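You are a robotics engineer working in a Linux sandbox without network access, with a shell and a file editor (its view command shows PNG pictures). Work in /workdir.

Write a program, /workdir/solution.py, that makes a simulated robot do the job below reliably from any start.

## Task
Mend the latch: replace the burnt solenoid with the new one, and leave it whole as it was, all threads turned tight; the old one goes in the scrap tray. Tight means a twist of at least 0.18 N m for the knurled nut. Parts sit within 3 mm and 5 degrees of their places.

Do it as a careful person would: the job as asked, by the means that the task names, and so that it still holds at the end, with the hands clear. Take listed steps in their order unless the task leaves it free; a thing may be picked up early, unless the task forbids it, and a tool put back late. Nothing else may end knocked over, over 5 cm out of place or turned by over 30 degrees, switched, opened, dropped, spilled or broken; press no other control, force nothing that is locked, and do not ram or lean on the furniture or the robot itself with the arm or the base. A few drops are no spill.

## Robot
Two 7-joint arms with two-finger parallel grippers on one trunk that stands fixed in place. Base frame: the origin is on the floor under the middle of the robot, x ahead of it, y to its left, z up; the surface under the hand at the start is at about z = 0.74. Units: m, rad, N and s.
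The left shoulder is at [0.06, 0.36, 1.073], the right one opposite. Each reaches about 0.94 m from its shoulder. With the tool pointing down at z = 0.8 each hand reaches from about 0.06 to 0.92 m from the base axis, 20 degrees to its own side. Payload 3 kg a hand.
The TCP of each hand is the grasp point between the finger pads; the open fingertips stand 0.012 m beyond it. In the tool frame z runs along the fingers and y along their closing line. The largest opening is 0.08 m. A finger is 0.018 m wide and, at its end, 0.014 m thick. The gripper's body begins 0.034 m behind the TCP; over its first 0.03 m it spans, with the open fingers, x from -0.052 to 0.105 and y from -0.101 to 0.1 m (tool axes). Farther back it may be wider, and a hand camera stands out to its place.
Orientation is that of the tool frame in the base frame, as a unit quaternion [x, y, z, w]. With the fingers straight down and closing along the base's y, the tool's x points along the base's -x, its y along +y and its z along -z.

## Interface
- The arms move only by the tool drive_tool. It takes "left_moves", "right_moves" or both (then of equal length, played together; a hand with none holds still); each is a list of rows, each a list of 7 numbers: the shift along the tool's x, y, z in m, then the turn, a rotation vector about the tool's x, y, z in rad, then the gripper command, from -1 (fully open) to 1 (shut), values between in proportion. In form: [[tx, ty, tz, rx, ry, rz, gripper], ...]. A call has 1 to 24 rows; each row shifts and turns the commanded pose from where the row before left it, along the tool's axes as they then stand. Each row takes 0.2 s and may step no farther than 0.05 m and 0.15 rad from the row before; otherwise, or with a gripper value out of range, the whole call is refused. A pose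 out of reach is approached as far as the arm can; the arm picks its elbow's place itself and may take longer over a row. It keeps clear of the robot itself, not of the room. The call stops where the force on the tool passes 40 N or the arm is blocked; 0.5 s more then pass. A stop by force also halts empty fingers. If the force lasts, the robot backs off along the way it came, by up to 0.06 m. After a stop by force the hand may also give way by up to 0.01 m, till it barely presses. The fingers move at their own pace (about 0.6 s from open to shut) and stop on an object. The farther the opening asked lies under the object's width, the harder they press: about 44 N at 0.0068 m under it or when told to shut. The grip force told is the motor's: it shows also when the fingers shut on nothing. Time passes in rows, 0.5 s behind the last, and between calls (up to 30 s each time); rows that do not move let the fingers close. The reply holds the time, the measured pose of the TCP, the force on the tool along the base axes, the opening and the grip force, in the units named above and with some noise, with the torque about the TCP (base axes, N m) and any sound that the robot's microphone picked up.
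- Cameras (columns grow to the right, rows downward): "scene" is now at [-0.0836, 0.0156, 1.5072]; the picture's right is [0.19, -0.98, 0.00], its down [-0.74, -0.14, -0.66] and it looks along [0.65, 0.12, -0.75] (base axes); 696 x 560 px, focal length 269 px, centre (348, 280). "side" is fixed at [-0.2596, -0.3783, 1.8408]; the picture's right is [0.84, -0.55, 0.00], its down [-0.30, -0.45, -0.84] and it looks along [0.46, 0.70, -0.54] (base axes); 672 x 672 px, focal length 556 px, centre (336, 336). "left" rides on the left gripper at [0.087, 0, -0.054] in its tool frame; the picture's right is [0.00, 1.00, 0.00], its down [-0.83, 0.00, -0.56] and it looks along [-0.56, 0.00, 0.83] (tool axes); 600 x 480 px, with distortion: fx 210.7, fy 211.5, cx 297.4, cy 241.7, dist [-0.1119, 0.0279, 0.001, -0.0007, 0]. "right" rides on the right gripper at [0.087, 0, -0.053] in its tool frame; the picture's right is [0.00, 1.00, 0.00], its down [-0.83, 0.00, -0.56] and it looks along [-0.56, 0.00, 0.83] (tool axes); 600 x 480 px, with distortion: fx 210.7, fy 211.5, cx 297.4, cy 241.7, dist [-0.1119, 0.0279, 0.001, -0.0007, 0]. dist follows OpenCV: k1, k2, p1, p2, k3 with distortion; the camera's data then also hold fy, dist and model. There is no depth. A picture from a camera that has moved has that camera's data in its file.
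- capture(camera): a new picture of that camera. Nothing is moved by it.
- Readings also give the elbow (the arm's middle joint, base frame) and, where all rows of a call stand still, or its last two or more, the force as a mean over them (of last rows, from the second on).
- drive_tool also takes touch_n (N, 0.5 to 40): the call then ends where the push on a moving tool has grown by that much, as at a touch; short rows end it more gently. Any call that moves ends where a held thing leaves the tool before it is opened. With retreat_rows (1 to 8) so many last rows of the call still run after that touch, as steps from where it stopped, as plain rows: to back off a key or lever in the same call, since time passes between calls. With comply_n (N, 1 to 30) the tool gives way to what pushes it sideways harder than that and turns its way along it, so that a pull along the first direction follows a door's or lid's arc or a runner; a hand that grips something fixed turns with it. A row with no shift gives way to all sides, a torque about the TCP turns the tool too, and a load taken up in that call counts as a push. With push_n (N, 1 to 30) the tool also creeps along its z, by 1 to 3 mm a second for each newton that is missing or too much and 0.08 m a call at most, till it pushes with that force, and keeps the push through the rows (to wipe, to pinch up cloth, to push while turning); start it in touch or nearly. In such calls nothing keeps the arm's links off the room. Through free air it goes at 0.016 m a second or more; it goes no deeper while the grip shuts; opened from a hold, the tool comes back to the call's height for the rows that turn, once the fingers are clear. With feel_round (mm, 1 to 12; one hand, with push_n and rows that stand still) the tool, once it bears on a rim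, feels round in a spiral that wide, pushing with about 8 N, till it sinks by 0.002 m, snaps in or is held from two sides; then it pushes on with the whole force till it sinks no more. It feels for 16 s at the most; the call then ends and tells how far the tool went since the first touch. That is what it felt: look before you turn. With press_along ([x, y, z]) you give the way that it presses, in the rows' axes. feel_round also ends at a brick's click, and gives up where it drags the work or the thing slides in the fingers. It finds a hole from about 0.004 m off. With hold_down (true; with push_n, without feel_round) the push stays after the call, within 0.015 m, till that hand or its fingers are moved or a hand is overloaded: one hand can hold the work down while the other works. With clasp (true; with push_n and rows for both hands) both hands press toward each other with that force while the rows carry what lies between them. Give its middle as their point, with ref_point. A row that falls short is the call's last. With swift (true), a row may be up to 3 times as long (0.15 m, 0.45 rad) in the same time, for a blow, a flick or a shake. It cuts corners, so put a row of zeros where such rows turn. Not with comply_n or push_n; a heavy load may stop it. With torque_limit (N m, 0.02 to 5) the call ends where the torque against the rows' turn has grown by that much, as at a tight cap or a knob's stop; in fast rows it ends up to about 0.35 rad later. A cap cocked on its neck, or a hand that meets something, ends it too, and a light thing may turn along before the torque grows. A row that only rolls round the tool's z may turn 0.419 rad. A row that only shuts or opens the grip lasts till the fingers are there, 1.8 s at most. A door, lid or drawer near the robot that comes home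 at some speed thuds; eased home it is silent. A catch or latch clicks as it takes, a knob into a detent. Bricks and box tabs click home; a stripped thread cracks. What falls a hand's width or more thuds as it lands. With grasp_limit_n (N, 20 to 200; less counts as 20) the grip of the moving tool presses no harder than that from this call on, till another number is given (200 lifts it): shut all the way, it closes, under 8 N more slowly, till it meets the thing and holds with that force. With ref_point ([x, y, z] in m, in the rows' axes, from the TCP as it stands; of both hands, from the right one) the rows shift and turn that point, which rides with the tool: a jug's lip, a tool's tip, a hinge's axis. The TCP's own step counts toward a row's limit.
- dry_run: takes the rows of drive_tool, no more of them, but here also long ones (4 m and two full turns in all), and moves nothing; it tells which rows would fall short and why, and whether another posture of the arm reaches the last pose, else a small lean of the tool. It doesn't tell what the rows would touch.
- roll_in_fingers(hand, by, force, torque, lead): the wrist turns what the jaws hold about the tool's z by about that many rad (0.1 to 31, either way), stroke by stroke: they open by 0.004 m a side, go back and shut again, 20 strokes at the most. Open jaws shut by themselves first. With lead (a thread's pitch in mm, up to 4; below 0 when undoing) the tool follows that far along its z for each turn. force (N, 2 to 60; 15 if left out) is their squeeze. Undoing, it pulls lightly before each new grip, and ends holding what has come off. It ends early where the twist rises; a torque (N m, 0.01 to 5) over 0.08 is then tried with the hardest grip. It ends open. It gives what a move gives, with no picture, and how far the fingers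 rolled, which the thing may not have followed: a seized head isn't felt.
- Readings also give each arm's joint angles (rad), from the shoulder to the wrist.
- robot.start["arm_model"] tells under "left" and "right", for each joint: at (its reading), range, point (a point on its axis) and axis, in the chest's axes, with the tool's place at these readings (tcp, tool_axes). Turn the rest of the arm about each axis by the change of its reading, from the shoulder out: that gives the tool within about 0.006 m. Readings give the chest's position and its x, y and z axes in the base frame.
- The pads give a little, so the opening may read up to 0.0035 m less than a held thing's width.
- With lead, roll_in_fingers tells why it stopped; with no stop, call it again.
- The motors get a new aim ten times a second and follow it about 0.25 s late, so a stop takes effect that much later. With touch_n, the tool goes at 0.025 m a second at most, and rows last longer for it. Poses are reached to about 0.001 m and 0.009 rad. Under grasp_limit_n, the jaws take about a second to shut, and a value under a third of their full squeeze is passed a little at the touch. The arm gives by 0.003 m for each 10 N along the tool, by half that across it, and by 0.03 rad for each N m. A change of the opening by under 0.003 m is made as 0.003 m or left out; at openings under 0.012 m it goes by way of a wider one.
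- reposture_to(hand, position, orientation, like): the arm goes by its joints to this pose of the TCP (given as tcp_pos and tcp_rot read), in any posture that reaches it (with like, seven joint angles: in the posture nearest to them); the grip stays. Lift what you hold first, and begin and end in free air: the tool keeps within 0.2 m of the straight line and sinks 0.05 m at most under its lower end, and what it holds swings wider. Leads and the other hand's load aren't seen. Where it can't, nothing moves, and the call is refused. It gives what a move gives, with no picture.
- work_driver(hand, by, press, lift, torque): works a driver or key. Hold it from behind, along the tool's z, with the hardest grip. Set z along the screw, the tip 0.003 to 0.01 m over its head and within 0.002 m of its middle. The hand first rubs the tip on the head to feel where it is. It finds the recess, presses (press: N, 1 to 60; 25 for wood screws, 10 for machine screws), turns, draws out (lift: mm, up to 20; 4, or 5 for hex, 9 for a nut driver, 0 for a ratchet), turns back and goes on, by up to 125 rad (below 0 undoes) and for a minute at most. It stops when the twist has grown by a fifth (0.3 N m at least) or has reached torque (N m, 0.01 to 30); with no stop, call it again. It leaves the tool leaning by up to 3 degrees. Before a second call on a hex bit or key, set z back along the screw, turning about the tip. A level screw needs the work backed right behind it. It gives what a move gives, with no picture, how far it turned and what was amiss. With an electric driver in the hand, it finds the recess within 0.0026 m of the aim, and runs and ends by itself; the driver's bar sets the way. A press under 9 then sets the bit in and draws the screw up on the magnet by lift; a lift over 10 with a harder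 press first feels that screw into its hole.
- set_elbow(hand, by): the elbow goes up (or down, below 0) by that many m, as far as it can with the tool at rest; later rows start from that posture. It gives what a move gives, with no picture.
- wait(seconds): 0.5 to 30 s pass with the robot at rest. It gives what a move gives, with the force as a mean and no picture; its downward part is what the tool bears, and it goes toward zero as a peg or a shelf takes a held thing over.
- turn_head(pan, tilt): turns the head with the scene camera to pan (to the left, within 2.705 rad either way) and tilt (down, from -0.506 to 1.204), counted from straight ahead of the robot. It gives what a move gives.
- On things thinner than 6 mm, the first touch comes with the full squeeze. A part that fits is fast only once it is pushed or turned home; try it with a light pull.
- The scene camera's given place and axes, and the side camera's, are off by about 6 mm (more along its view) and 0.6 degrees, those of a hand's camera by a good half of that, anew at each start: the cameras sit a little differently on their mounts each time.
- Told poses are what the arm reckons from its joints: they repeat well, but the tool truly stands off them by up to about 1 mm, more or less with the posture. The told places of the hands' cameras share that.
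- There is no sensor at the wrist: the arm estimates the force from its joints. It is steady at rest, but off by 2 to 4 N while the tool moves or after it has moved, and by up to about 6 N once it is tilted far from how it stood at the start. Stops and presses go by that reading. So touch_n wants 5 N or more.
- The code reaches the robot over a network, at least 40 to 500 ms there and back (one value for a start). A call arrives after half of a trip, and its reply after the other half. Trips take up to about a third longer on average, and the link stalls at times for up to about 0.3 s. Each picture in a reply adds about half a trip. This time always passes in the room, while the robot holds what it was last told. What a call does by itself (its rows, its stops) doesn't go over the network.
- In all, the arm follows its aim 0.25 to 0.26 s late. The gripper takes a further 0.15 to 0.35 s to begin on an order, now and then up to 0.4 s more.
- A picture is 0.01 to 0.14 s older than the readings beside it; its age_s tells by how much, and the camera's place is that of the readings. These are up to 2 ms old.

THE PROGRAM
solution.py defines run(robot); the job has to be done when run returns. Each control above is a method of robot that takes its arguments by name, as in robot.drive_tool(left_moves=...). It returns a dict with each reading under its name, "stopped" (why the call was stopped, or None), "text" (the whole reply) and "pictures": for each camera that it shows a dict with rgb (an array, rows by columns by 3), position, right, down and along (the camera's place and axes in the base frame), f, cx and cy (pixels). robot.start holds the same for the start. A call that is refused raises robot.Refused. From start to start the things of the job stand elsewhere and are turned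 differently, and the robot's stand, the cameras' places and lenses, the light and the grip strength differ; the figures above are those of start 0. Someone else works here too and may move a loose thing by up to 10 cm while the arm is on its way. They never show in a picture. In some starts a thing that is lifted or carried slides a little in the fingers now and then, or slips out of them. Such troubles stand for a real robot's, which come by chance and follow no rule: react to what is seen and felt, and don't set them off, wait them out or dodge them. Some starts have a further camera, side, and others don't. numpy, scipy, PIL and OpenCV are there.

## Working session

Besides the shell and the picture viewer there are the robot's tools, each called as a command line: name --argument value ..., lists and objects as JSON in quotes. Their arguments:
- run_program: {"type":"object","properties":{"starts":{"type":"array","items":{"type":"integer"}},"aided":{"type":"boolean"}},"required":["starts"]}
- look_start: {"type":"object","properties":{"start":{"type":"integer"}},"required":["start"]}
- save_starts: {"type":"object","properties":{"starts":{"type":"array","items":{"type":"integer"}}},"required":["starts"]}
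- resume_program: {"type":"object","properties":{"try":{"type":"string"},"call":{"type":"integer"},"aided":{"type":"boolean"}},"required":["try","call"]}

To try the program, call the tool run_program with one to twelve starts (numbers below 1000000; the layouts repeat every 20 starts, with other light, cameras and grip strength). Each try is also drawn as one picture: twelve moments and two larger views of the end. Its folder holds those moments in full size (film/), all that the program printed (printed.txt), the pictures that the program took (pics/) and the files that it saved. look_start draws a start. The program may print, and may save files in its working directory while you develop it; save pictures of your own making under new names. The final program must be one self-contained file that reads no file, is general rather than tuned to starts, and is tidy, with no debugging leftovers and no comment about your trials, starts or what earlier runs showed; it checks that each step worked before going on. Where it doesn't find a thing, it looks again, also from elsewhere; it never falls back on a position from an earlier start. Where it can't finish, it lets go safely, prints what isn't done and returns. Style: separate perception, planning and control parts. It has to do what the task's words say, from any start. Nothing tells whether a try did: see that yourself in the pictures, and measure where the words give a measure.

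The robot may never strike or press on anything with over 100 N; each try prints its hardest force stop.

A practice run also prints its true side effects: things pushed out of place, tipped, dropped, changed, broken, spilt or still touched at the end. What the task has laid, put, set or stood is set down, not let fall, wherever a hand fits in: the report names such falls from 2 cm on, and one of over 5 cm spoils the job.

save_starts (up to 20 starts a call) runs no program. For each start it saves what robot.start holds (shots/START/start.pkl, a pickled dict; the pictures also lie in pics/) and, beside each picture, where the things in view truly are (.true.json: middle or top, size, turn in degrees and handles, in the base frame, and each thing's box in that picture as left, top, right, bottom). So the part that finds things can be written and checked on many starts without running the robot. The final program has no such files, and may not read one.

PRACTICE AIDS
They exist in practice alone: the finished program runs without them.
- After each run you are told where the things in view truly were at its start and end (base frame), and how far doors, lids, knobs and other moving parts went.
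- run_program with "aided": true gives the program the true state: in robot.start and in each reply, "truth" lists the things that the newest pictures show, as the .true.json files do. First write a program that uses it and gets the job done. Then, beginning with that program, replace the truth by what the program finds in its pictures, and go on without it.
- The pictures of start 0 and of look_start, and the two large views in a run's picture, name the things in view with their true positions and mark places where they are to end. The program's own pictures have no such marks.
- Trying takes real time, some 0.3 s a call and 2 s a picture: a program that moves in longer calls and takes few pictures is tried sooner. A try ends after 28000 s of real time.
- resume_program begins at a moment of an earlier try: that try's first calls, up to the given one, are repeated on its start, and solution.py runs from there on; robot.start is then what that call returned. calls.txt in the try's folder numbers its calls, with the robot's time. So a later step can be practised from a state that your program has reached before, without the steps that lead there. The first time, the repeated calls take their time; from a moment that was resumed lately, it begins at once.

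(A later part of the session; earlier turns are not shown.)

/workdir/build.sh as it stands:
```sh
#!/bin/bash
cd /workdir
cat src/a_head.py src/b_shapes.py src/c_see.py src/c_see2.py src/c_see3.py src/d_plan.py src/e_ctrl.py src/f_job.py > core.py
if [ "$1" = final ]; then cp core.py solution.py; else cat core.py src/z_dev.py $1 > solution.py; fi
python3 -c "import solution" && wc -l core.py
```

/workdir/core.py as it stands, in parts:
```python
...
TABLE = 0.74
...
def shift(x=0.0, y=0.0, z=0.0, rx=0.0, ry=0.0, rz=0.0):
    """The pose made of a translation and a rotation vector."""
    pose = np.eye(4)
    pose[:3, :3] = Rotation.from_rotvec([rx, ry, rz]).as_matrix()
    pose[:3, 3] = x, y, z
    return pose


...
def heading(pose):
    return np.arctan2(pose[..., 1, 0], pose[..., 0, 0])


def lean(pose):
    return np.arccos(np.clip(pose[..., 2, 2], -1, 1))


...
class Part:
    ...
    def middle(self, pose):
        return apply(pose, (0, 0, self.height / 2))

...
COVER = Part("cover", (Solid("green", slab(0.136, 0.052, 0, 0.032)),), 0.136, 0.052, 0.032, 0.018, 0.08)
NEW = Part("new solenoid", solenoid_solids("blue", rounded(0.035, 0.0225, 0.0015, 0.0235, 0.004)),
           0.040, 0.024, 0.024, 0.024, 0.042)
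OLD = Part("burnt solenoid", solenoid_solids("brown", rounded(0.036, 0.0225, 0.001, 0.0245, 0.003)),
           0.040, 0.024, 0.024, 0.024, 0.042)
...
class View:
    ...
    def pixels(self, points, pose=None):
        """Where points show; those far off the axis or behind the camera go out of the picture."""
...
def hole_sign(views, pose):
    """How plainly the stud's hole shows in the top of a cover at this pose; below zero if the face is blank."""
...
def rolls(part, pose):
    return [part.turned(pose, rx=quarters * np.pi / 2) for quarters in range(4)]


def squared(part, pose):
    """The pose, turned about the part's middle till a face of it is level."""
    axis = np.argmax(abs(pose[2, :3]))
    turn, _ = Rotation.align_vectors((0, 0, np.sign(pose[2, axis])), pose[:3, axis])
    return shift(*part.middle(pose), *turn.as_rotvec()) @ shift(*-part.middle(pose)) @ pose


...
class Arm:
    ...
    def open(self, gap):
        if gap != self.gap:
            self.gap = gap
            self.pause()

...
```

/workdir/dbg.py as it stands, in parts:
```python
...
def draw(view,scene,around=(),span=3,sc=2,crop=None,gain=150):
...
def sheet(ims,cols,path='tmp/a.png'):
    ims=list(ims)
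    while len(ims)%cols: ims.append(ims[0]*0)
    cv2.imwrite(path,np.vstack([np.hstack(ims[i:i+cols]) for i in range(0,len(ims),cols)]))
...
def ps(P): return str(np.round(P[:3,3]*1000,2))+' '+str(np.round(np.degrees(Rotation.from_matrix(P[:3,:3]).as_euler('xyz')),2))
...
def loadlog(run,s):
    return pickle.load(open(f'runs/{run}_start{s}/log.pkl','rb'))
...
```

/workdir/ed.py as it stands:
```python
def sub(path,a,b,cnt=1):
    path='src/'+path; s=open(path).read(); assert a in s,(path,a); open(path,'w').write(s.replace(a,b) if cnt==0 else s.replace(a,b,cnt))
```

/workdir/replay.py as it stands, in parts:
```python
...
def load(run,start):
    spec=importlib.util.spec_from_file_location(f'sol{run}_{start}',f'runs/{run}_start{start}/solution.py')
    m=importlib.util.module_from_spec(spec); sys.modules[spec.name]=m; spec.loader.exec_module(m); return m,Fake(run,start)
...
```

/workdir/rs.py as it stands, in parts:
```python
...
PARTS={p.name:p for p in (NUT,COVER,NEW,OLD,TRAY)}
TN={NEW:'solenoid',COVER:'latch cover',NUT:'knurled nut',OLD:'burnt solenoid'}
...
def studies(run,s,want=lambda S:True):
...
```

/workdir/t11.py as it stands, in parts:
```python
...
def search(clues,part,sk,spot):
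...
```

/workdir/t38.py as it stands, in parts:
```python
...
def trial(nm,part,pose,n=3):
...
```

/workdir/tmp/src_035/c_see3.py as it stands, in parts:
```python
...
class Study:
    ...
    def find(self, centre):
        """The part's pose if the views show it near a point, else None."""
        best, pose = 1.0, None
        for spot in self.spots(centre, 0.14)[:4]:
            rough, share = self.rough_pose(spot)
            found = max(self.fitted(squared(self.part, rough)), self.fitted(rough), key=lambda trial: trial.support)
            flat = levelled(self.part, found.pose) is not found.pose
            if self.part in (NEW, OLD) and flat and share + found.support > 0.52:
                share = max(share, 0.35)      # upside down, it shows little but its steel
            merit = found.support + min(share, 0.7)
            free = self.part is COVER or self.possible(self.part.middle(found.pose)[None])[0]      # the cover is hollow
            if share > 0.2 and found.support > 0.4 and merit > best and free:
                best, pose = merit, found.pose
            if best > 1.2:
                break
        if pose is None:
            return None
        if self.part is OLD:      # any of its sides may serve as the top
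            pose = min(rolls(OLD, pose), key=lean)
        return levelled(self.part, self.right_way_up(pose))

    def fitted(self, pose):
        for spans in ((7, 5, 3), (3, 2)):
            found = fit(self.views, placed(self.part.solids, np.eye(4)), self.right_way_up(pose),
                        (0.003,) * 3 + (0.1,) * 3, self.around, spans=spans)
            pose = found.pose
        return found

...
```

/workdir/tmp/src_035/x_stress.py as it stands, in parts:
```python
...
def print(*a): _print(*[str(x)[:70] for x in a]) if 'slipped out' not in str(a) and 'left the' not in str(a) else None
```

View /workdir/tmp/a.png

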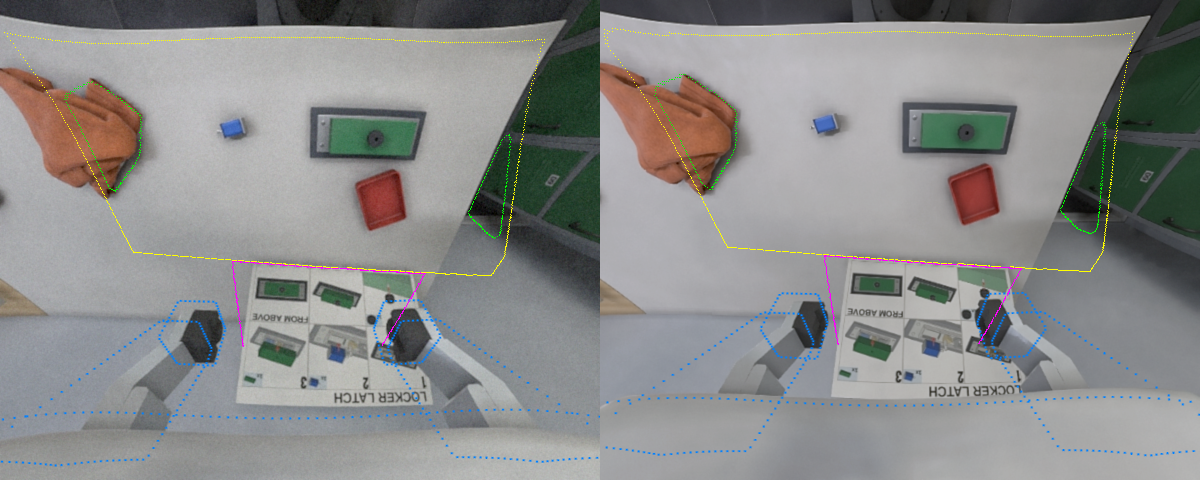

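```bash
cd /workdir && ./build.sh && cp -r src tmp/src_040
```

```text
1899 core.py
```

run_program --starts '[152,153,154,155,156,157,158,159,140,142,143,151]' --aided true

```text
start 152: the program ran to its end; ended at 491 s after 265 calls; force stops 0; side effects: none; picture: runs/040_start152/film.png
truly, at the start (base frame, m): solenoid middle [0.341, -0.153, 0.752], turned -22.0 degrees; latch cover middle [0.398, 0.001, 0.769], turned -90.0 degrees; knurled nut middle [0.398, 0.001, 0.793], turned -90.0 degrees; scrap tray top [0.473, 0.152, 0.744], turned -32.0 degrees; leaflet middle [0.765, -0.059, 0.873], turned -79.0 degrees; scrap tray middle [0.473, 0.152, 0.752], turned -32.0 degrees
truly, at the end (base frame, m): solenoid middle [0.398, -0.031, 0.765], turned -90.0 degrees; latch cover middle [0.398, 0.001, 0.769], turned -90.0 degrees; knurled nut middle [0.398, 0.001, 0.793], turned 128.0 degrees; burnt solenoid middle [0.473, 0.158, 0.756], turned -87.0 degrees; scrap tray top [0.473, 0.152, 0.744], turned -32.0 degrees; orange t-shirt middle [0.397, -0.506, 0.763], its own corners (two of the hem, then the upper outer ends) [[0.308, -0.526, 0.742], [0.378, -0.585, 0.755], [0.452, -0.594, 0.751], [0.362, -0.405, 0.741]], the middle of its top edge [0.504, -0.539, 0.754], 24% lying open; scrap tray middle [0.473, 0.152, 0.752], turned -32.0 degrees
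The latch is mended, and the burnt solenoid lies in the scrap tray.

start 153: the program ran to its end; ended at 565 s after 306 calls; force stops 0; side effects: none; picture: runs/040_start153/film.png
truly, at the start (base frame, m): solenoid middle [0.462, -0.207, 0.752], turned 60.0 degrees; latch cover middle [0.498, 0.051, 0.769], turned -90.0 degrees; knurled nut middle [0.498, 0.051, 0.793], turned -90.0 degrees; scrap tray top [0.507, 0.24, 0.744], turned -4.0 degrees; scrap tray middle [0.507, 0.24, 0.752], turned -4.0 degrees; leaflet middle [0.841, 0.061, 0.873], turned -82.0 degrees; orange t-shirt middle [0.497, -0.456, 0.763], its own corners (two of the hem, then the upper outer ends) [[0.408, -0.476, 0.742], [0.478, -0.535, 0.755], [0.552, -0.544, 0.751], [0.462, -0.355, 0.741]], the middle of its top edge [0.604, -0.489, 0.754], 24% lying open
truly, at the end (base frame, m): solenoid middle [0.498, 0.019, 0.765], turned -90.0 degrees; latch cover middle [0.498, 0.051, 0.769], turned -90.0 degrees; knurled nut middle [0.498, 0.051, 0.793], turned 136.0 degrees; burnt solenoid middle [0.506, 0.246, 0.756], turned -60.0 degrees; scrap tray top [0.508, 0.24, 0.744], turned -4.0 degrees; orange t-shirt middle [0.497, -0.456, 0.763], its own corners (two of the hem, then the upper outer ends) [[0.408, -0.476, 0.742], [0.478, -0.535, 0.755], [0.552, -0.544, 0.751], [0.462, -0.355, 0.741]], the middle of its top edge [0.604, -0.489, 0.754], 24% lying open; scrap tray middle [0.508, 0.24, 0.752], turned -4.0 degrees
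The latch is mended, and the burnt solenoid lies in the scrap tray.

start 154: the program ran to its end; ended at 620 s after 274 calls; force stops 0; side effects: none; picture: runs/040_start154/film.png
truly, at the start (base frame, m): solenoid middle [0.624, 0.02, 0.752], turned 111.0 degrees; latch cover middle [0.548, -0.049, 0.769], turned -90.0 degrees; knurled nut middle [0.548, -0.049, 0.793], turned -90.0 degrees; scrap tray top [0.568, 0.135, 0.744], turned -20.0 degrees; leaflet middle [0.829, -0.134, 0.873], turned -83.0 degrees; scrap tray middle [0.568, 0.135, 0.752], turned -20.0 degrees; orange t-shirt middle [0.547, -0.556, 0.763], its own corners (two of the hem, then the upper outer ends) [[0.458, -0.576, 0.742], [0.528, -0.635, 0.755], [0.602, -0.644, 0.751], [0.512, -0.455, 0.741]], the middle of its top edge [0.654, -0.589, 0.754], 24% lying open
truly, at the end (base frame, m): solenoid middle [0.548, -0.081, 0.765], turned -90.0 degrees; latch cover middle [0.548, -0.049, 0.769], turned -90.0 degrees; knurled nut middle [0.548, -0.049, 0.793], turned 149.0 degrees; burnt solenoid middle [0.567, 0.143, 0.756], turned -75.0 degrees; scrap tray top [0.568, 0.135, 0.744], turned -20.0 degrees; orange t-shirt middle [0.547, -0.556, 0.763], its own corners (two of the hem, then the upper outer ends) [[0.458, -0.576, 0.742], [0.528, -0.635, 0.755], [0.602, -0.644, 0.751], [0.512, -0.455, 0.741]], the middle of its top edge [0.654, -0.589, 0.754], 24% lying open
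The latch is mended, and the burnt solenoid lies in the scrap tray.

start 155: the program ran to its end; ended at 556 s after 262 calls; force stops 0; side effects: none; picture: runs/040_start155/film.png
truly, at the start (base frame, m): solenoid middle [0.603, -0.112, 0.752], turned -116.0 degrees; latch cover middle [0.448, -0.049, 0.769], turned -90.0 degrees; knurled nut middle [0.448, -0.049, 0.793], turned -90.0 degrees; scrap tray top [0.419, 0.121, 0.744], turned -31.0 degrees; scrap tray middle [0.419, 0.121, 0.752], turned -31.0 degrees; orange t-shirt middle [0.447, -0.556, 0.763], its own corners (two of the hem, then the upper outer ends) [[0.358, -0.576, 0.742], [0.428, -0.635, 0.755], [0.502, -0.644, 0.751], [0.412, -0.455, 0.741]], the middle of its top edge [0.554, -0.589, 0.754], 24% lying open; leaflet middle [0.792, -0.112, 0.873], turned -81.0 degrees
truly, at the end (base frame, m): solenoid middle [0.448, -0.081, 0.765], turned -90.0 degrees; latch cover middle [0.448, -0.049, 0.769], turned -90.0 degrees; knurled nut middle [0.448, -0.049, 0.793], turned 148.0 degrees; burnt solenoid middle [0.423, 0.126, 0.756], turned -89.0 degrees; scrap tray top [0.419, 0.121, 0.744], turned -31.0 degrees; orange t-shirt middle [0.447, -0.556, 0.763], its own corners (two of the hem, then the upper outer ends) [[0.358, -0.576, 0.742], [0.428, -0.635, 0.755], [0.502, -0.644, 0.751], [0.412, -0.455, 0.741]], the middle of its top edge [0.554, -0.589, 0.754], 24% lying open; scrap tray middle [0.419, 0.121, 0.752], turned -31.0 degrees
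the fingers have no room at the cover; trying again
The latch is mended, and the burnt solenoid lies in the scrap tray.

start 156: the program ran to its end; ended at 576 s after 301 calls; force stops 0; side effects: none; picture: runs/040_start156/film.png
truly, at the start (base frame, m): solenoid middle [0.443, -0.136, 0.752], turned 105.0 degrees; latch cover middle [0.448, 0.001, 0.769], turned -90.0 degrees; knurled nut middle [0.448, 0.001, 0.793], turned -90.0 degrees; scrap tray top [0.408, 0.146, 0.744], turned -2.0 degrees; leaflet middle [0.766, 0.011, 0.873], turned -82.0 degrees; scrap tray middle [0.408, 0.146, 0.752], turned -2.0 degrees; orange t-shirt middle [0.447, -0.506, 0.763], its own corners (two of the hem, then the upper outer ends) [[0.358, -0.526, 0.742], [0.428, -0.585, 0.755], [0.502, -0.594, 0.751], [0.412, -0.405, 0.741]], the middle of its top edge [0.554, -0.539, 0.754], 24% lying open
truly, at the end (base frame, m): solenoid middle [0.448, -0.031, 0.765], turned -90.0 degrees; latch cover middle [0.448, 0.001, 0.769], turned -90.0 degrees; knurled nut middle [0.448, 0.001, 0.793], turned 130.0 degrees; burnt solenoid middle [0.405, 0.149, 0.756], turned -58.0 degrees; scrap tray top [0.408, 0.146, 0.744], turned -2.0 degrees; orange t-shirt middle [0.447, -0.506, 0.763], its own corners (two of the hem, then the upper outer ends) [[0.358, -0.526, 0.742], [0.428, -0.585, 0.755], [0.502, -0.594, 0.751], [0.412, -0.405, 0.741]], the middle of its top edge [0.554, -0.539, 0.754], 24% lying open; scrap tray middle [0.408, 0.146, 0.752], turned -2.0 degrees
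The latch is mended, and the burnt solenoid lies in the scrap tray.

start 157: the program ran to its end; ended at 535 s after 261 calls; force stops 0; side effects: none; picture: runs/040_start157/film.png
truly, at the start (base frame, m): solenoid middle [0.36, 0.056, 0.752], turned -108.0 degrees; latch cover middle [0.448, 0.051, 0.769], turned -90.0 degrees; knurled nut middle [0.448, 0.051, 0.793], turned -90.0 degrees; scrap tray top [0.5, 0.201, 0.744], turned -19.0 degrees; leaflet middle [0.784, -0.059, 0.873], turned -74.0 degrees; scrap tray middle [0.5, 0.201, 0.752], turned -19.0 degrees; orange t-shirt middle [0.447, -0.456, 0.763], its own corners (two of the hem, then the upper outer ends) [[0.358, -0.476, 0.742], [0.428, -0.535, 0.755], [0.502, -0.544, 0.751], [0.412, -0.355, 0.741]], the middle of its top edge [0.554, -0.489, 0.754], 24% lying open
truly, at the end (base frame, m): solenoid middle [0.448, 0.019, 0.765], turned -90.0 degrees; latch cover middle [0.448, 0.051, 0.769], turned -90.0 degrees; knurled nut middle [0.448, 0.051, 0.793], turned 168.0 degrees; burnt solenoid middle [0.499, 0.208, 0.756], turned -74.0 degrees; scrap tray top [0.5, 0.201, 0.744], turned -19.0 degrees; orange t-shirt middle [0.447, -0.456, 0.763], its own corners (two of the hem, then the upper outer ends) [[0.358, -0.476, 0.742], [0.428, -0.535, 0.755], [0.502, -0.544, 0.751], [0.412, -0.355, 0.741]], the middle of its top edge [0.554, -0.489, 0.754], 24% lying open; scrap tray middle [0.5, 0.201, 0.752], turned -19.0 degrees
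The latch is mended, and the burnt solenoid lies in the scrap tray.

start 158: the program ran to its end; ended at 751 s after 337 calls; force stops 0; side effects: none; picture: runs/040_start158/film.png
truly, at the start (base frame, m): solenoid middle [0.542, 0.041, 0.752], turned -81.0 degrees; latch cover middle [0.448, 0.001, 0.769], turned -90.0 degrees; knurled nut middle [0.448, 0.001, 0.793], turned -90.0 degrees; scrap tray top [0.413, 0.155, 0.744], turned 13.0 degrees; leaflet middle [0.722, -0.031, 0.873], turned -104.0 degrees; scrap tray middle [0.413, 0.155, 0.752], turned 13.0 degrees
truly, at the end (base frame, m): solenoid middle [0.448, -0.031, 0.765], turned -90.0 degrees; latch cover middle [0.448, 0.001, 0.769], turned -90.0 degrees; knurled nut middle [0.448, 0.001, 0.793], turned 140.0 degrees; burnt solenoid middle [0.413, 0.162, 0.756], turned -42.0 degrees; scrap tray top [0.413, 0.155, 0.744], turned 13.0 degrees; orange t-shirt middle [0.447, -0.506, 0.763], its own corners (two of the hem, then the upper outer ends) [[0.358, -0.526, 0.742], [0.428, -0.585, 0.755], [0.502, -0.594, 0.751], [0.412, -0.405, 0.741]], the middle of its top edge [0.554, -0.539, 0.754], 24% lying open; scrap tray middle [0.413, 0.155, 0.752], turned 13.0 degrees
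The latch is mended, and the burnt solenoid lies in the scrap tray.

start 159: the program ran to its end; ended at 504 s after 264 calls; force stops 0; side effects: none; picture: runs/040_start159/film.png
truly, at the start (base frame, m): solenoid middle [0.335, -0.211, 0.752], turned 121.0 degrees; latch cover middle [0.398, 0.051, 0.769], turned -90.0 degrees; knurled nut middle [0.398, 0.051, 0.793], turned -90.0 degrees; scrap tray top [0.327, 0.202, 0.744], turned -7.0 degrees; scrap tray middle [0.327, 0.202, 0.752], turned -7.0 degrees; orange t-shirt middle [0.397, -0.456, 0.763], its own corners (two of the hem, then the upper outer ends) [[0.308, -0.476, 0.742], [0.378, -0.535, 0.755], [0.452, -0.544, 0.751], [0.362, -0.355, 0.741]], the middle of its top edge [0.504, -0.489, 0.754], 24% lying open; leaflet middle [0.744, 0.063, 0.873], turned -75.0 degrees
truly, at the end (base frame, m): solenoid middle [0.398, 0.019, 0.765], turned -89.0 degrees; latch cover middle [0.398, 0.051, 0.769], turned -90.0 degrees; knurled nut middle [0.398, 0.051, 0.793], turned -135.0 degrees; burnt solenoid middle [0.325, 0.21, 0.756], turned -63.0 degrees; scrap tray top [0.327, 0.202, 0.744], turned -7.0 degrees; orange t-shirt middle [0.397, -0.456, 0.763], its own corners (two of the hem, then the upper outer ends) [[0.308, -0.476, 0.742], [0.378, -0.535, 0.755], [0.452, -0.544, 0.751], [0.362, -0.355, 0.741]], the middle of its top edge [0.504, -0.489, 0.754], 24% lying open; scrap tray middle [0.327, 0.202, 0.752], turned -7.0 degrees
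The latch is mended, and the burnt solenoid lies in the scrap tray.

start 140: the program ran to its end; ended at 567 s after 256 calls; force stops 0; side effects: none; picture: runs/040_start140/film.png
truly, at the start (base frame, m): solenoid middle [0.657, 0.021, 0.752], turned -125.0 degrees; latch cover middle [0.548, 0.051, 0.769], turned -90.0 degrees; knurled nut middle [0.548, 0.051, 0.793], turned -90.0 degrees; scrap tray top [0.577, 0.231, 0.744], turned -4.0 degrees; scrap tray middle [0.577, 0.231, 0.752], turned -4.0 degrees; orange t-shirt middle [0.547, -0.456, 0.763], its own corners (two of the hem, then the upper outer ends) [[0.458, -0.476, 0.742], [0.528, -0.535, 0.755], [0.602, -0.544, 0.751], [0.512, -0.355, 0.741]], the middle of its top edge [0.654, -0.489, 0.754], 24% lying open; leaflet middle [0.946, -0.013, 0.873], turned -91.0 degrees
truly, at the end (base frame, m): solenoid middle [0.548, 0.019, 0.765], turned -90.0 degrees; latch cover middle [0.548, 0.052, 0.769], turned -90.0 degrees; knurled nut middle [0.548, 0.051, 0.793], turned 115.0 degrees; burnt solenoid middle [0.574, 0.238, 0.756], turned -59.0 degrees; scrap tray top [0.577, 0.231, 0.744], turned -4.0 degrees; orange t-shirt middle [0.547, -0.456, 0.763], its own corners (two of the hem, then the upper outer ends) [[0.458, -0.476, 0.742], [0.528, -0.535, 0.755], [0.602, -0.544, 0.751], [0.512, -0.355, 0.741]], the middle of its top edge [0.654, -0.489, 0.754], 24% lying open; scrap tray middle [0.577, 0.231, 0.752], turned -4.0 degrees
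The latch is mended, and the burnt solenoid lies in the scrap tray.

start 142: the program ran to its end; ended at 535 s after 273 calls; force stops 0; side effects: none; picture: runs/040_start142/film.png
truly, at the start (base frame, m): solenoid middle [0.468, -0.105, 0.752], turned 164.0 degrees; latch cover middle [0.398, 0.051, 0.769], turned -90.0 degrees; knurled nut middle [0.398, 0.051, 0.793], turned -90.0 degrees; scrap tray top [0.377, 0.203, 0.744], turned 14.0 degrees; leaflet middle [0.678, -0.055, 0.873], turned -71.0 degrees; scrap tray middle [0.377, 0.203, 0.752], turned 14.0 degrees; orange t-shirt middle [0.397, -0.456, 0.763], its own corners (two of the hem, then the upper outer ends) [[0.308, -0.476, 0.742], [0.378, -0.535, 0.755], [0.452, -0.544, 0.751], [0.362, -0.355, 0.741]], the middle of its top edge [0.504, -0.489, 0.754], 24% lying open
truly, at the end (base frame, m): solenoid middle [0.398, 0.018, 0.765], turned -90.0 degrees; latch cover middle [0.399, 0.051, 0.769], turned -90.0 degrees; knurled nut middle [0.398, 0.051, 0.793], turned 129.0 degrees; burnt solenoid middle [0.374, 0.205, 0.756], turned -41.0 degrees; scrap tray top [0.377, 0.203, 0.744], turned 14.0 degrees; orange t-shirt middle [0.397, -0.456, 0.763], its own corners (two of the hem, then the upper outer ends) [[0.308, -0.476, 0.742], [0.378, -0.535, 0.755], [0.452, -0.544, 0.751], [0.362, -0.355, 0.741]], the middle of its top edge [0.504, -0.489, 0.754], 24% lying open; scrap tray middle [0.377, 0.203, 0.752], turned 14.0 degrees
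The latch is mended, and the burnt solenoid lies in the scrap tray.

start 143: the program ran to its end; ended at 620 s after 289 calls; force stops 0; side effects: none; picture: runs/040_start143/film.png
truly, at the start (base frame, m): solenoid middle [0.387, -0.186, 0.752], turned 102.0 degrees; latch cover middle [0.398, 0.051, 0.769], turned -90.0 degrees; knurled nut middle [0.398, 0.051, 0.793], turned -90.0 degrees; scrap tray top [0.522, 0.1, 0.744], turned 23.0 degrees; scrap tray middle [0.522, 0.1, 0.752], turned 23.0 degrees; leaflet middle [0.804, 0.018, 0.873], turned -95.0 degrees; orange t-shirt middle [0.397, -0.456, 0.763], its own corners (two of the hem, then the upper outer ends) [[0.308, -0.476, 0.742], [0.378, -0.535, 0.755], [0.452, -0.544, 0.751], [0.362, -0.355, 0.741]], the middle of its top edge [0.504, -0.489, 0.754], 24% lying open
truly, at the end (base frame, m): solenoid middle [0.398, 0.019, 0.765], turned -90.0 degrees; latch cover middle [0.398, 0.051, 0.769], turned -90.0 degrees; knurled nut middle [0.398, 0.051, 0.793], turned -177.0 degrees; burnt solenoid middle [0.524, 0.101, 0.756], turned -103.0 degrees; scrap tray top [0.523, 0.1, 0.744], turned 23.0 degrees; orange t-shirt middle [0.397, -0.456, 0.763], its own corners (two of the hem, then the upper outer ends) [[0.308, -0.476, 0.742], [0.378, -0.535, 0.755], [0.452, -0.544, 0.751], [0.362, -0.355, 0.741]], the middle of its top edge [0.504, -0.489, 0.754], 24% lying open
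The latch is mended, and the burnt solenoid lies in the scrap tray.

start 151: the program ran to its end; ended at 615 s after 272 calls; force stops 0; side effects: none; picture: runs/040_start151/film.png
truly, at the start (base frame, m): solenoid middle [0.33, -0.002, 0.752], turned 58.0 degrees; latch cover middle [0.398, 0.001, 0.769], turned -90.0 degrees; knurled nut middle [0.398, 0.001, 0.793], turned -90.0 degrees; scrap tray top [0.343, 0.176, 0.744], turned -32.0 degrees; leaflet middle [0.667, -0.016, 0.873], turned -74.0 degrees; scrap tray middle [0.343, 0.176, 0.752], turned -32.0 degrees
truly, at the end (base frame, m): solenoid middle [0.398, -0.031, 0.765], turned -90.0 degrees; latch cover middle [0.398, 0.001, 0.769], turned -90.0 degrees; knurled nut middle [0.398, 0.001, 0.793], turned 105.0 degrees; burnt solenoid middle [0.344, 0.183, 0.756], turned -87.0 degrees; scrap tray top [0.343, 0.176, 0.744], turned -32.0 degrees; orange t-shirt middle [0.397, -0.506, 0.763], its own corners (two of the hem, then the upper outer ends) [[0.308, -0.526, 0.742], [0.378, -0.585, 0.755], [0.452, -0.594, 0.751], [0.362, -0.405, 0.741]], the middle of its top edge [0.504, -0.539, 0.754], 24% lying open; scrap tray middle [0.343, 0.176, 0.752], turned -32.0 degrees
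The latch is mended, and the burnt solenoid lies in the scrap tray.
```

```bash
cd /workdir && python3 lv.py 040 155 0 400 | grep -B14 -A10 "no room" | cut -c1-150; echo ----; python3 lv.py 040 158 0 400 | grep -v "^#" | cut -c1-130 | head -50
```

```text
 filled True
 find new solenoid [599.8,-117.2,740][0,0,-115.8]
>> pick new solenoid
 proper_grasp right [0,0,-24][0,0,0] w0.024 g0.042 True rest [0,0,0][0,0,0]
#127 r 1 G [0.5995,-0.1174,0.7641] [-0.1,0.3,64.1] o 0.0236 40.9 
>> insert
 in_fingers same
#133 r 8 T8.0 [0.4491,-0.0866,0.7806] [0.2,0.0,89.8] o 0.0236 41.1 TOUCH
#134 r 3 T12 [0.4484,-0.0865,0.7809] [0.2,0.0,89.9] o 0.0236 41.2 TOUCH
#135 r 4 {'push_n': 9,'feel_round': 3} [0.4485,-0.088,0.7767] [-0.2,-0.5,90.4] o 0.0236 41.0 stopped in row 4 (right hand): it sank and bears again, o
 find new solenoid [447.8,-86.7,753.5][-0.4,-0.3,89.9]
 find cover [493.3,-222,778][137.9,-0.2,67]
>> pick cover
 righting_grasp None
!! install the fingers have no room at the cover
 find cover [506.6,-227.8,740][0,0,67]
>> pick cover
 proper_grasp right [0,0,-18][0,0,0] w0.052 g0.08 True rest [0,0,0][0,0,0]
#168 r 1 G [0.5067,-0.2279,0.7591] [0.4,-0.3,67.2] o 0.0515 41.0 
>> insert
 in_fingers same
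#175 r 18 T8.0 [0.4487,-0.0484,0.7725] [-0.3,-0.2,89.5] o 0.0515 40.6 TOUCH
 find cover [448.1,-47.9,753][-0.3,-0.2,89.5]
 find nut [535.8,-33.8,740][0,0,117]
>> pick nut
----
 feel_height 0.0002
>> pick nut
 parking_place [418.8,-148.4,740][0,0,-157.7]
>> set_down
>> pick cover
 proper_grasp right [0,0,-18][0,0,0] w0.052 g0.08 False rest [0,0,0][0,0,0]
 parking_place [433.8,-283.4,740][0,0,89.8]
>> set_down
 filled False
>> pick burnt solenoid
 proper_grasp left [0,0,-24][0,0,180] w0.024 g0.042 True rest [0,0,0][0,0,0]
>> over_tray
>> set_down
 filled True
 find new solenoid [543.7,35.5,740][0,0,99.1]
>> pick new solenoid
 proper_grasp right [0,0,-24][0,0,0] w0.024 g0.042 True rest [0,0,0][0,0,0]
>> insert
 in_fingers same
 find new solenoid [449,-36.9,753.5][0.5,-0,-90.3]
 find cover [435.1,-282.8,740][0,0,-90.2]
>> pick cover
 proper_grasp right [0,0,-18][0,0,0] w0.052 g0.08 True rest [0,0,0][0,0,0]
>> insert
 in_fingers same
 find cover [449.1,1.3,752.9][-0.3,-0.2,89.6]
 find nut [418.8,-148.5,740][0,0,115.4]
>> pick nut
 proper_grasp right [0,0,-14.5][0,0,-90] w0.026 g0.042 True rest [0,0,0][0,0,0]
>> insert
 in_fingers same
 feel_height 0.0001
```

```bash
cd /workdir && python3 lv.py 040 155 140 166 p | grep -v "^#" | grep -A22 "locate cover" | cut -c1-150 | head -30; cat > t56.py <<'E'
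# compare every logged study result with the truth
from rs import *
import re
for d in sorted(glob.glob('runs/0[234]*_start*/studies.pkl')):
    run,s=re.search(r'(\d+)_start(\d+)',d).groups()
    if int(run) not in map(int,sys.argv[1:]): continue
    SS=pickle.load(open(d,'rb')); L=loadlog(run,s)[1]
    for S in SS:
        part=PARTS[S['part']]; t=None
        for n in range(S['ns'][0]-2,S['ns'][-1]):
            for x in L[n][2].get('truth') or []:
                if x['name']==TN[part] and 'centre' in x: t=x
        if t is None: continue
        r=S['result']; far=np.linalg.norm((np.array(t['centre'])-S['centre'])[:2])
        if r is None:
            if far<0.13: print(run,s,S['ns'][-1],part.name,'NONE',t['centre'],t['tilt'],round(far,3))
            continue
        dd=np.linalg.norm(part.middle(r)-t['centre']); dt=np.degrees(lean(r))-t['tilt']
        if dd>(0.009 if part in(NEW,OLD) else 0.004) or (abs(dt)>12 and part is not OLD): print(run,s,S['ns'][-1],part.name,ps(r),t['centre'],t['tilt'],round(dd,3),round(far,3))
E
python3 t56.py 25 26 40
```

```text
>> locate cover
 spots [[0.498,-0.248,0.76]]
 rough_pose [ 0.498 -0.248 0.76 ] 0.77
 fitted [506.2,-221.1,784][180,0,66.9] -> [497.8,-223.9,782.3][169.5,-0.4,66.9] sup 0.49
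 fitted [497.1,-217.4,780.6][142.4,-0.7,67.1] -> [493.3,-222,778][137.9,-0.2,67] sup 0.63
 find cover [493.3,-222,778][137.9,-0.2,67]
>> pick cover
 righting_grasp None
!! install the fingers have no room at the cover
>> let_go
>> install cover
>> locate cover
 spots [[0.498,-0.246,0.76]]
 rough_pose [ 0.498 -0.246 0.76 ] 0.77
 fitted [505.9,-221.8,784.4][-180,0,67.7] -> [506.7,-227.8,740][-0.3,-0.2,67] sup 0.89
 fitted [495.8,-217.9,780.2][137.7,-0.7,68] -> [493.1,-222,777.2][136.7,-0.1,67.1] sup 0.64
 find cover [506.6,-227.8,740][0,0,67]
>> pick cover
 proper_grasp right [0,0,-18][0,0,0] w0.052 g0.08 True rest [0,0,0][0,0,0]
 fit green [506.6,-227.8,740][0,0,67] -> [506.7,-227.8,740][0,0,67] sup 1.00
 fit green [506.6,-227.8,740][0,0,67] -> [506.7,-227.8,740][0,0,67] sup 1.00
 fit green [506.8,-227.1,740][0,0,67.5] -> [506.7,-227.8,740][0,0,67] sup 1.00
 colour_share cover 0.99
026 101 96 cover [ 448.97 -138.38  789.1 ] [ 1.2533e+02  4.0000e-02 -9.1640e+01] [0.436, -0.138, 0.78] 55 0.0 0.023
026 101 455 nut [ 432.88 -195.23  752.26] [ -0.   -30.     1.44] [0.428, -0.195, 0.758] 0 0.002 0.001
026 102 252 burnt solenoid NONE [0.314, -0.006, 0.752] 180 0.036
040 155 154 cover [ 493.33 -222.04  777.98] [137.94  -0.24  67.05] [0.506, -0.228, 0.756] 0 0.011 0.002
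```

```bash
cd /workdir && python3 - <<'E'
from ed import sub
sub('c_see3.py','''            found = max(self.fitted(squared(self.part, rough)), self.fitted(rough), key=lambda trial: trial.support)
''','''            standing = shift(*self.part.middle(rough)[:2], TABLE, rz=heading(rough))
            found = max(map(self.fitted, (squared(self.part, rough), rough, standing)), key=lambda trial: trial.support)
''')
E
./build.sh; cat > t57.py <<'E'
# rerun logged studies with the present code, against the truth
from rs import *
import re,os
k=int(sys.argv[1]); runs=list(map(int,sys.argv[2:])); n=bad0=bad1=0
def verdict(part,r,t,far):
    if r is None: return 'NONE' if far<0.13 else ''
    dd=np.linalg.norm(part.middle(r)-t['centre']); tl=np.degrees(lean(r)); dt=abs(tl-t['tilt'])
    return f'd{dd*1e3:.0f} tilt{tl:.0f}' if dd>(0.009 if part in(NEW,OLD) else 0.004) or (dt>12 and part is not OLD) else ''
for i,d in enumerate(sorted(glob.glob('runs/0[234]*_start*/studies.pkl'))):
    run,s=re.search(r'(\d+)_start(\d+)',d).groups()
    if int(run) not in runs or i%2!=k: continue
    seen=[]
    for S,st,t in studies(run,s):
        if t is None: continue
        key=(S['part'],t['centre'],np.round(S['centre'],2).tolist())
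        if key in seen: continue
        seen.append(key)
        far=np.linalg.norm((np.array(t['centre'])-S['centre'])[:2])
        a=verdict(st.part,S['result'],t,far); b=verdict(st.part,st.find(S['centre']),t,far); n+=1; bad0+=bool(a); bad1+=bool(b)
        if a or b: print(run,s,S['ns'][-1],st.part.name,t['centre'],t['tilt'],f'far{far:.2f}','old:',a,'| new:',b,flush=True)
print('n',n,'old',bad0,'new',bad1)
E
(OMP_NUM_THREADS=1 OPENBLAS_NUM_THREADS=1 python3 t57.py 0 27 28 30 35 40 > tmp/r0.txt 2>&1 &  OMP_NUM_THREADS=1 OPENBLAS_NUM_THREADS=1 python3 t57.py 1 27 28 30 35 40 > tmp/r1.txt 2>&1; wait); cat tmp/r0.txt tmp/r1.txt
```

```text
1900 core.py
Still running in the background as job /tmp/bash_jobs.1000/72893b085370 (pid 11432).
```

```bash
cd /workdir && cat tmp/r0.txt tmp/r1.txt
```

```text
027 101 85 nut [0.505, -0.069, 0.748] 180 far0.06 old:  | new: NONE
027 101 93 nut [0.505, -0.069, 0.748] 180 far0.00 old:  | new: NONE
027 101 255 cover [0.397, -0.117, 0.779] 6 far0.01 old: d1 tilt173 | new: d1 tilt173
027 101 426 nut [-0.208, 0.657, 0.013] 90 far0.99 old: d1238 tilt75 | new: 
027 101 461 nut [-0.208, 0.657, 0.013] 90 far1.02 old: d1266 tilt6 | new: 
027 101 504 nut [-0.208, 0.657, 0.013] 90 far0.98 old: d1260 tilt2 | new: 
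027 101 550 nut [-0.208, 0.657, 0.013] 90 far0.99 old: d1239 tilt0 | new: 
027 101 635 nut [-0.208, 0.657, 0.013] 90 far0.99 old: d1246 tilt34 | new: 
027 101 643 nut [-0.208, 0.657, 0.013] 90 far1.01 old: d1265 tilt42 | new: 
027 101 652 nut [-0.208, 0.657, 0.013] 90 far1.03 old: d1263 tilt16 | new: 
027 106 95 cover [0.468, -0.056, 0.783] 44 far0.01 old: d1 tilt136 | new: d1 tilt136
027 108 85 nut [0.529, -0.004, 0.748] 180 far0.11 old:  | new: NONE
027 108 93 nut [0.529, -0.004, 0.748] 180 far0.00 old:  | new: NONE
027 108 548 nut [0.551, -0.003, 0.748] 180 far0.02 old:  | new: NONE
028 112 93 nut [0.591, -0.004, 0.748] 180 far0.00 old:  | new: NONE
028 112 168 burnt solenoid [0.496, 0.026, 0.752] 180 far0.08 old: NONE | new: 
028 112 186 burnt solenoid [0.496, 0.026, 0.752] 180 far0.02 old: NONE | new: 
028 112 203 burnt solenoid [0.496, 0.026, 0.752] 180 far0.01 old: NONE | new: 
028 112 236 burnt solenoid [0.496, 0.026, 0.752] 180 far0.01 old: NONE | new: 
028 112 285 burnt solenoid [0.496, 0.026, 0.752] 180 far0.01 old: NONE | new: 
028 112 425 burnt solenoid [0.496, 0.026, 0.752] 180 far0.07 old: NONE | new: NONE
028 112 628 burnt solenoid [0.496, 0.026, 0.752] 180 far0.08 old: NONE | new: NONE
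028 112 734 burnt solenoid [0.496, 0.026, 0.752] 180 far0.07 old: NONE | new: 
028 116 108 nut [0.49, 0.007, 0.758] 0 far0.00 old: d2 tilt23 | new: d2 tilt23
028 116 141 cover [0.47, -0.026, 0.784] 52 far0.01 old: d2 tilt128 | new: d2 tilt128
028 116 374 new solenoid [0.414, -0.161, 0.752] 90 far0.08 old: d4 tilt0 | new: d4 tilt0
028 118 119 cover [0.438, -0.031, 0.776] 13 far0.01 old: NONE | new: 
028 118 135 cover [0.438, -0.031, 0.776] 13 far0.01 old: NONE | new: 
028 118 143 cover [0.438, -0.031, 0.776] 13 far0.22 old:  | new: d9 tilt99
028 118 181 cover [0.438, -0.031, 0.776] 13 far0.02 old: NONE | new: 
028 118 219 cover [0.438, -0.031, 0.776] 13 far0.03 old: NONE | new: 
028 118 227 cover [0.438, -0.031, 0.776] 13 far0.21 old:  | new: d2 tilt168
028 118 295 cover [0.438, -0.031, 0.776] 13 far0.02 old: NONE | new: 
028 118 342 cover [0.438, -0.031, 0.776] 13 far0.00 old: NONE | new: 
028 118 469 cover [0.438, -0.031, 0.776] 13 far0.21 old: d7 tilt81 | new: d7 tilt81
028 118 509 cover [0.438, -0.031, 0.776] 13 far0.02 old: NONE | new: 
028 118 664 cover [0.438, -0.031, 0.776] 13 far0.02 old: NONE | new: 
030 120 92 nut [0.607, 0.052, 0.748] 180 far0.00 old:  | new: d4 tilt1
030 122 300 nut [0.327, -0.345, 0.753] 90 far0.35 old: d342 tilt4 | new: 
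030 122 326 nut [0.327, -0.345, 0.753] 90 far0.56 old: d467 tilt77 | new: 
030 124 84 nut [0.596, -0.007, 0.748] 180 far0.05 old:  | new: d3 tilt4
030 124 92 nut [0.596, -0.007, 0.748] 180 far0.00 old:  | new: d4 tilt1
030 124 228 nut [0.603, -0.195, 0.748] 180 far0.00 old:  | new: d4 tilt3
030 126 182 new solenoid [0.312, -0.198, 0.752] 90 far0.15 old: d8 tilt10 | new: d8 tilt10
030 126 371 cover [0.428, -0.217, 0.756] 0 far0.05 old: d1 tilt180 | new: d1 tilt180
030 126 435 nut [0.551, -0.007, 0.748] 180 far0.08 old:  | new: NONE
030 126 443 nut [0.551, -0.007, 0.748] 180 far0.00 old:  | new: d4 tilt2
030 126 510 nut [0.529, -0.055, 0.748] 180 far0.04 old:  | new: NONE
030 126 518 nut [0.529, -0.055, 0.748] 180 far0.00 old:  | new: NONE
035 128 326 new solenoid [0.39, -0.201, 0.752] 180 far0.01 old: NONE | new: 
035 128 342 new solenoid [0.39, -0.201, 0.752] 180 far0.01 old: NONE | new: 
027 104 84 nut [0.648, -0.008, 0.748] 180 far0.12 old:  | new: NONE
027 104 92 nut [0.648, -0.008, 0.748] 180 far0.00 old:  | new: NONE
027 109 84 nut [0.479, -0.152, 0.748] 180 far0.06 old:  | new: NONE
027 109 92 nut [0.479, -0.152, 0.748] 180 far0.00 old:  | new: NONE
027 109 257 nut [0.479, -0.111, 0.748] 180 far0.04 old:  | new: d4 tilt6
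027 109 265 nut [0.479, -0.111, 0.748] 180 far0.00 old:  | new: NONE
028 113 659 nut [0.574, 0.012, 0.748] 180 far0.06 old:  | new: NONE
028 113 667 nut [0.574, 0.012, 0.748] 180 far0.00 old:  | new: NONE
028 115 267 cover [0.399, -0.132, 0.763] 18 far0.05 old: d1 tilt162 | new: d1 tilt162
028 119 389 cover [0.453, -0.002, 0.762] 15 far0.01 old: d3 tilt177 | new: d3 tilt177
028 119 511 nut [0.54, 0.059, 0.748] 180 far0.10 old:  | new: NONE
028 119 519 nut [0.54, 0.059, 0.748] 180 far0.00 old:  | new: d4 tilt4
030 123 103 nut [0.482, 0.018, 0.748] 180 far0.05 old:  | new: NONE
030 123 111 nut [0.482, 0.018, 0.748] 180 far0.00 old:  | new: NONE
030 127 85 nut [0.7, 0.182, 0.754] 136 far0.19 old: d176 tilt22 | new: 
030 127 93 nut [0.7, 0.182, 0.754] 136 far0.18 old: d179 tilt0 | new: 
030 127 133 nut [0.7, 0.182, 0.754] 136 far0.19 old: d216 tilt3 | new: 
030 127 254 nut [0.7, 0.182, 0.754] 136 far0.18 old: d210 tilt10 | new: 
030 127 365 nut [0.7, 0.182, 0.754] 136 far0.18 old: d192 tilt0 | new: 
030 127 578 nut [0.7, 0.182, 0.754] 136 far0.18 old: d193 tilt2 | new: 
```

```bash
cd /workdir && kill -- -$(cat /tmp/bash_jobs.1000/72893b085370/pid); python3 - <<'E'
from ed import sub
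sub('c_see3.py','''            standing = shift(*self.part.middle(rough)[:2], TABLE, rz=heading(rough))
            found = max(map(self.fitted, (squared(self.part, rough), rough, standing)), key=lambda trial: trial.support)
''','''            guesses = [squared(self.part, rough), rough]
            if self.part is COVER:      # all of one colour, it looks much the same rolled over
                guesses.append(shift(*COVER.middle(rough)[:2], TABLE, rz=heading(rough)))
            found = max(map(self.fitted, guesses), key=lambda trial: trial.support)
''')
E
./build.sh; cat > t58.py <<'E'
from rs import *
for run,s,n in (('027',101,93),('027',108,93),('028',112,93),('030',120,92),('030',126,518),('030',123,111)):
    for S,st,t in studies(run,s,lambda S:S['ns'][-1]==n):
        r=st.find(S['centre']); print(run,s,n,t['centre'],t['tilt'],r is not None and ps(r))
ims=[]
for run,s,n in (('030',126,371),('027',101,255),('028',115,267),('028',116,141)):
    for S,st,t in studies(run,s,lambda S:S['ns'][-1]==n):
        print(run,s,[round(hole_sign(st.views,p),2) for p in rolls(COVER,S['result'])[::2]])
        for v in st.views[:2]:
            c=v.pixels(np.array([t['centre']]))[0].astype(int); x0=int(np.clip(c[0]-130,0,340)); y0=int(np.clip(c[1]-130,0,220))
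            ims.append(draw(v,[],sc=1,crop=(x0,y0,x0+260,y0+260)))
sheet(ims,4)
E
python3 t58.py
```

```text
1902 core.py
027 101 93 [0.505, -0.069, 0.748] 180 [504.42 -69.35 756.  ] [180.     0.    32.37]
027 108 93 [0.529, -0.004, 0.748] 180 [527.83  -4.84 756.  ] [180.     0.     0.72]
028 112 93 [0.591, -0.004, 0.748] 180 [589.11  -3.03 756.  ] [180.     0.   134.61]
030 120 92 [0.607, 0.052, 0.748] 180 [607.46  51.26 756.  ] [-180.      0.   -144.72]
030 126 518 [0.529, -0.055, 0.748] 180 [528.62 -55.1  756.  ] [180.     0.   -81.88]
030 123 111 [0.482, 0.018, 0.748] 180 [483.43  17.71 756.  ] [-180.      0.    106.48]
030 126 [np.float64(0.0), np.float64(-0.6)]
027 101 [np.float64(0.0), np.float64(-0.04)]
028 115 [np.float64(0.0), np.float64(-0.2)]
028 116 [np.float64(0.0), np.float64(-0.78)]
```

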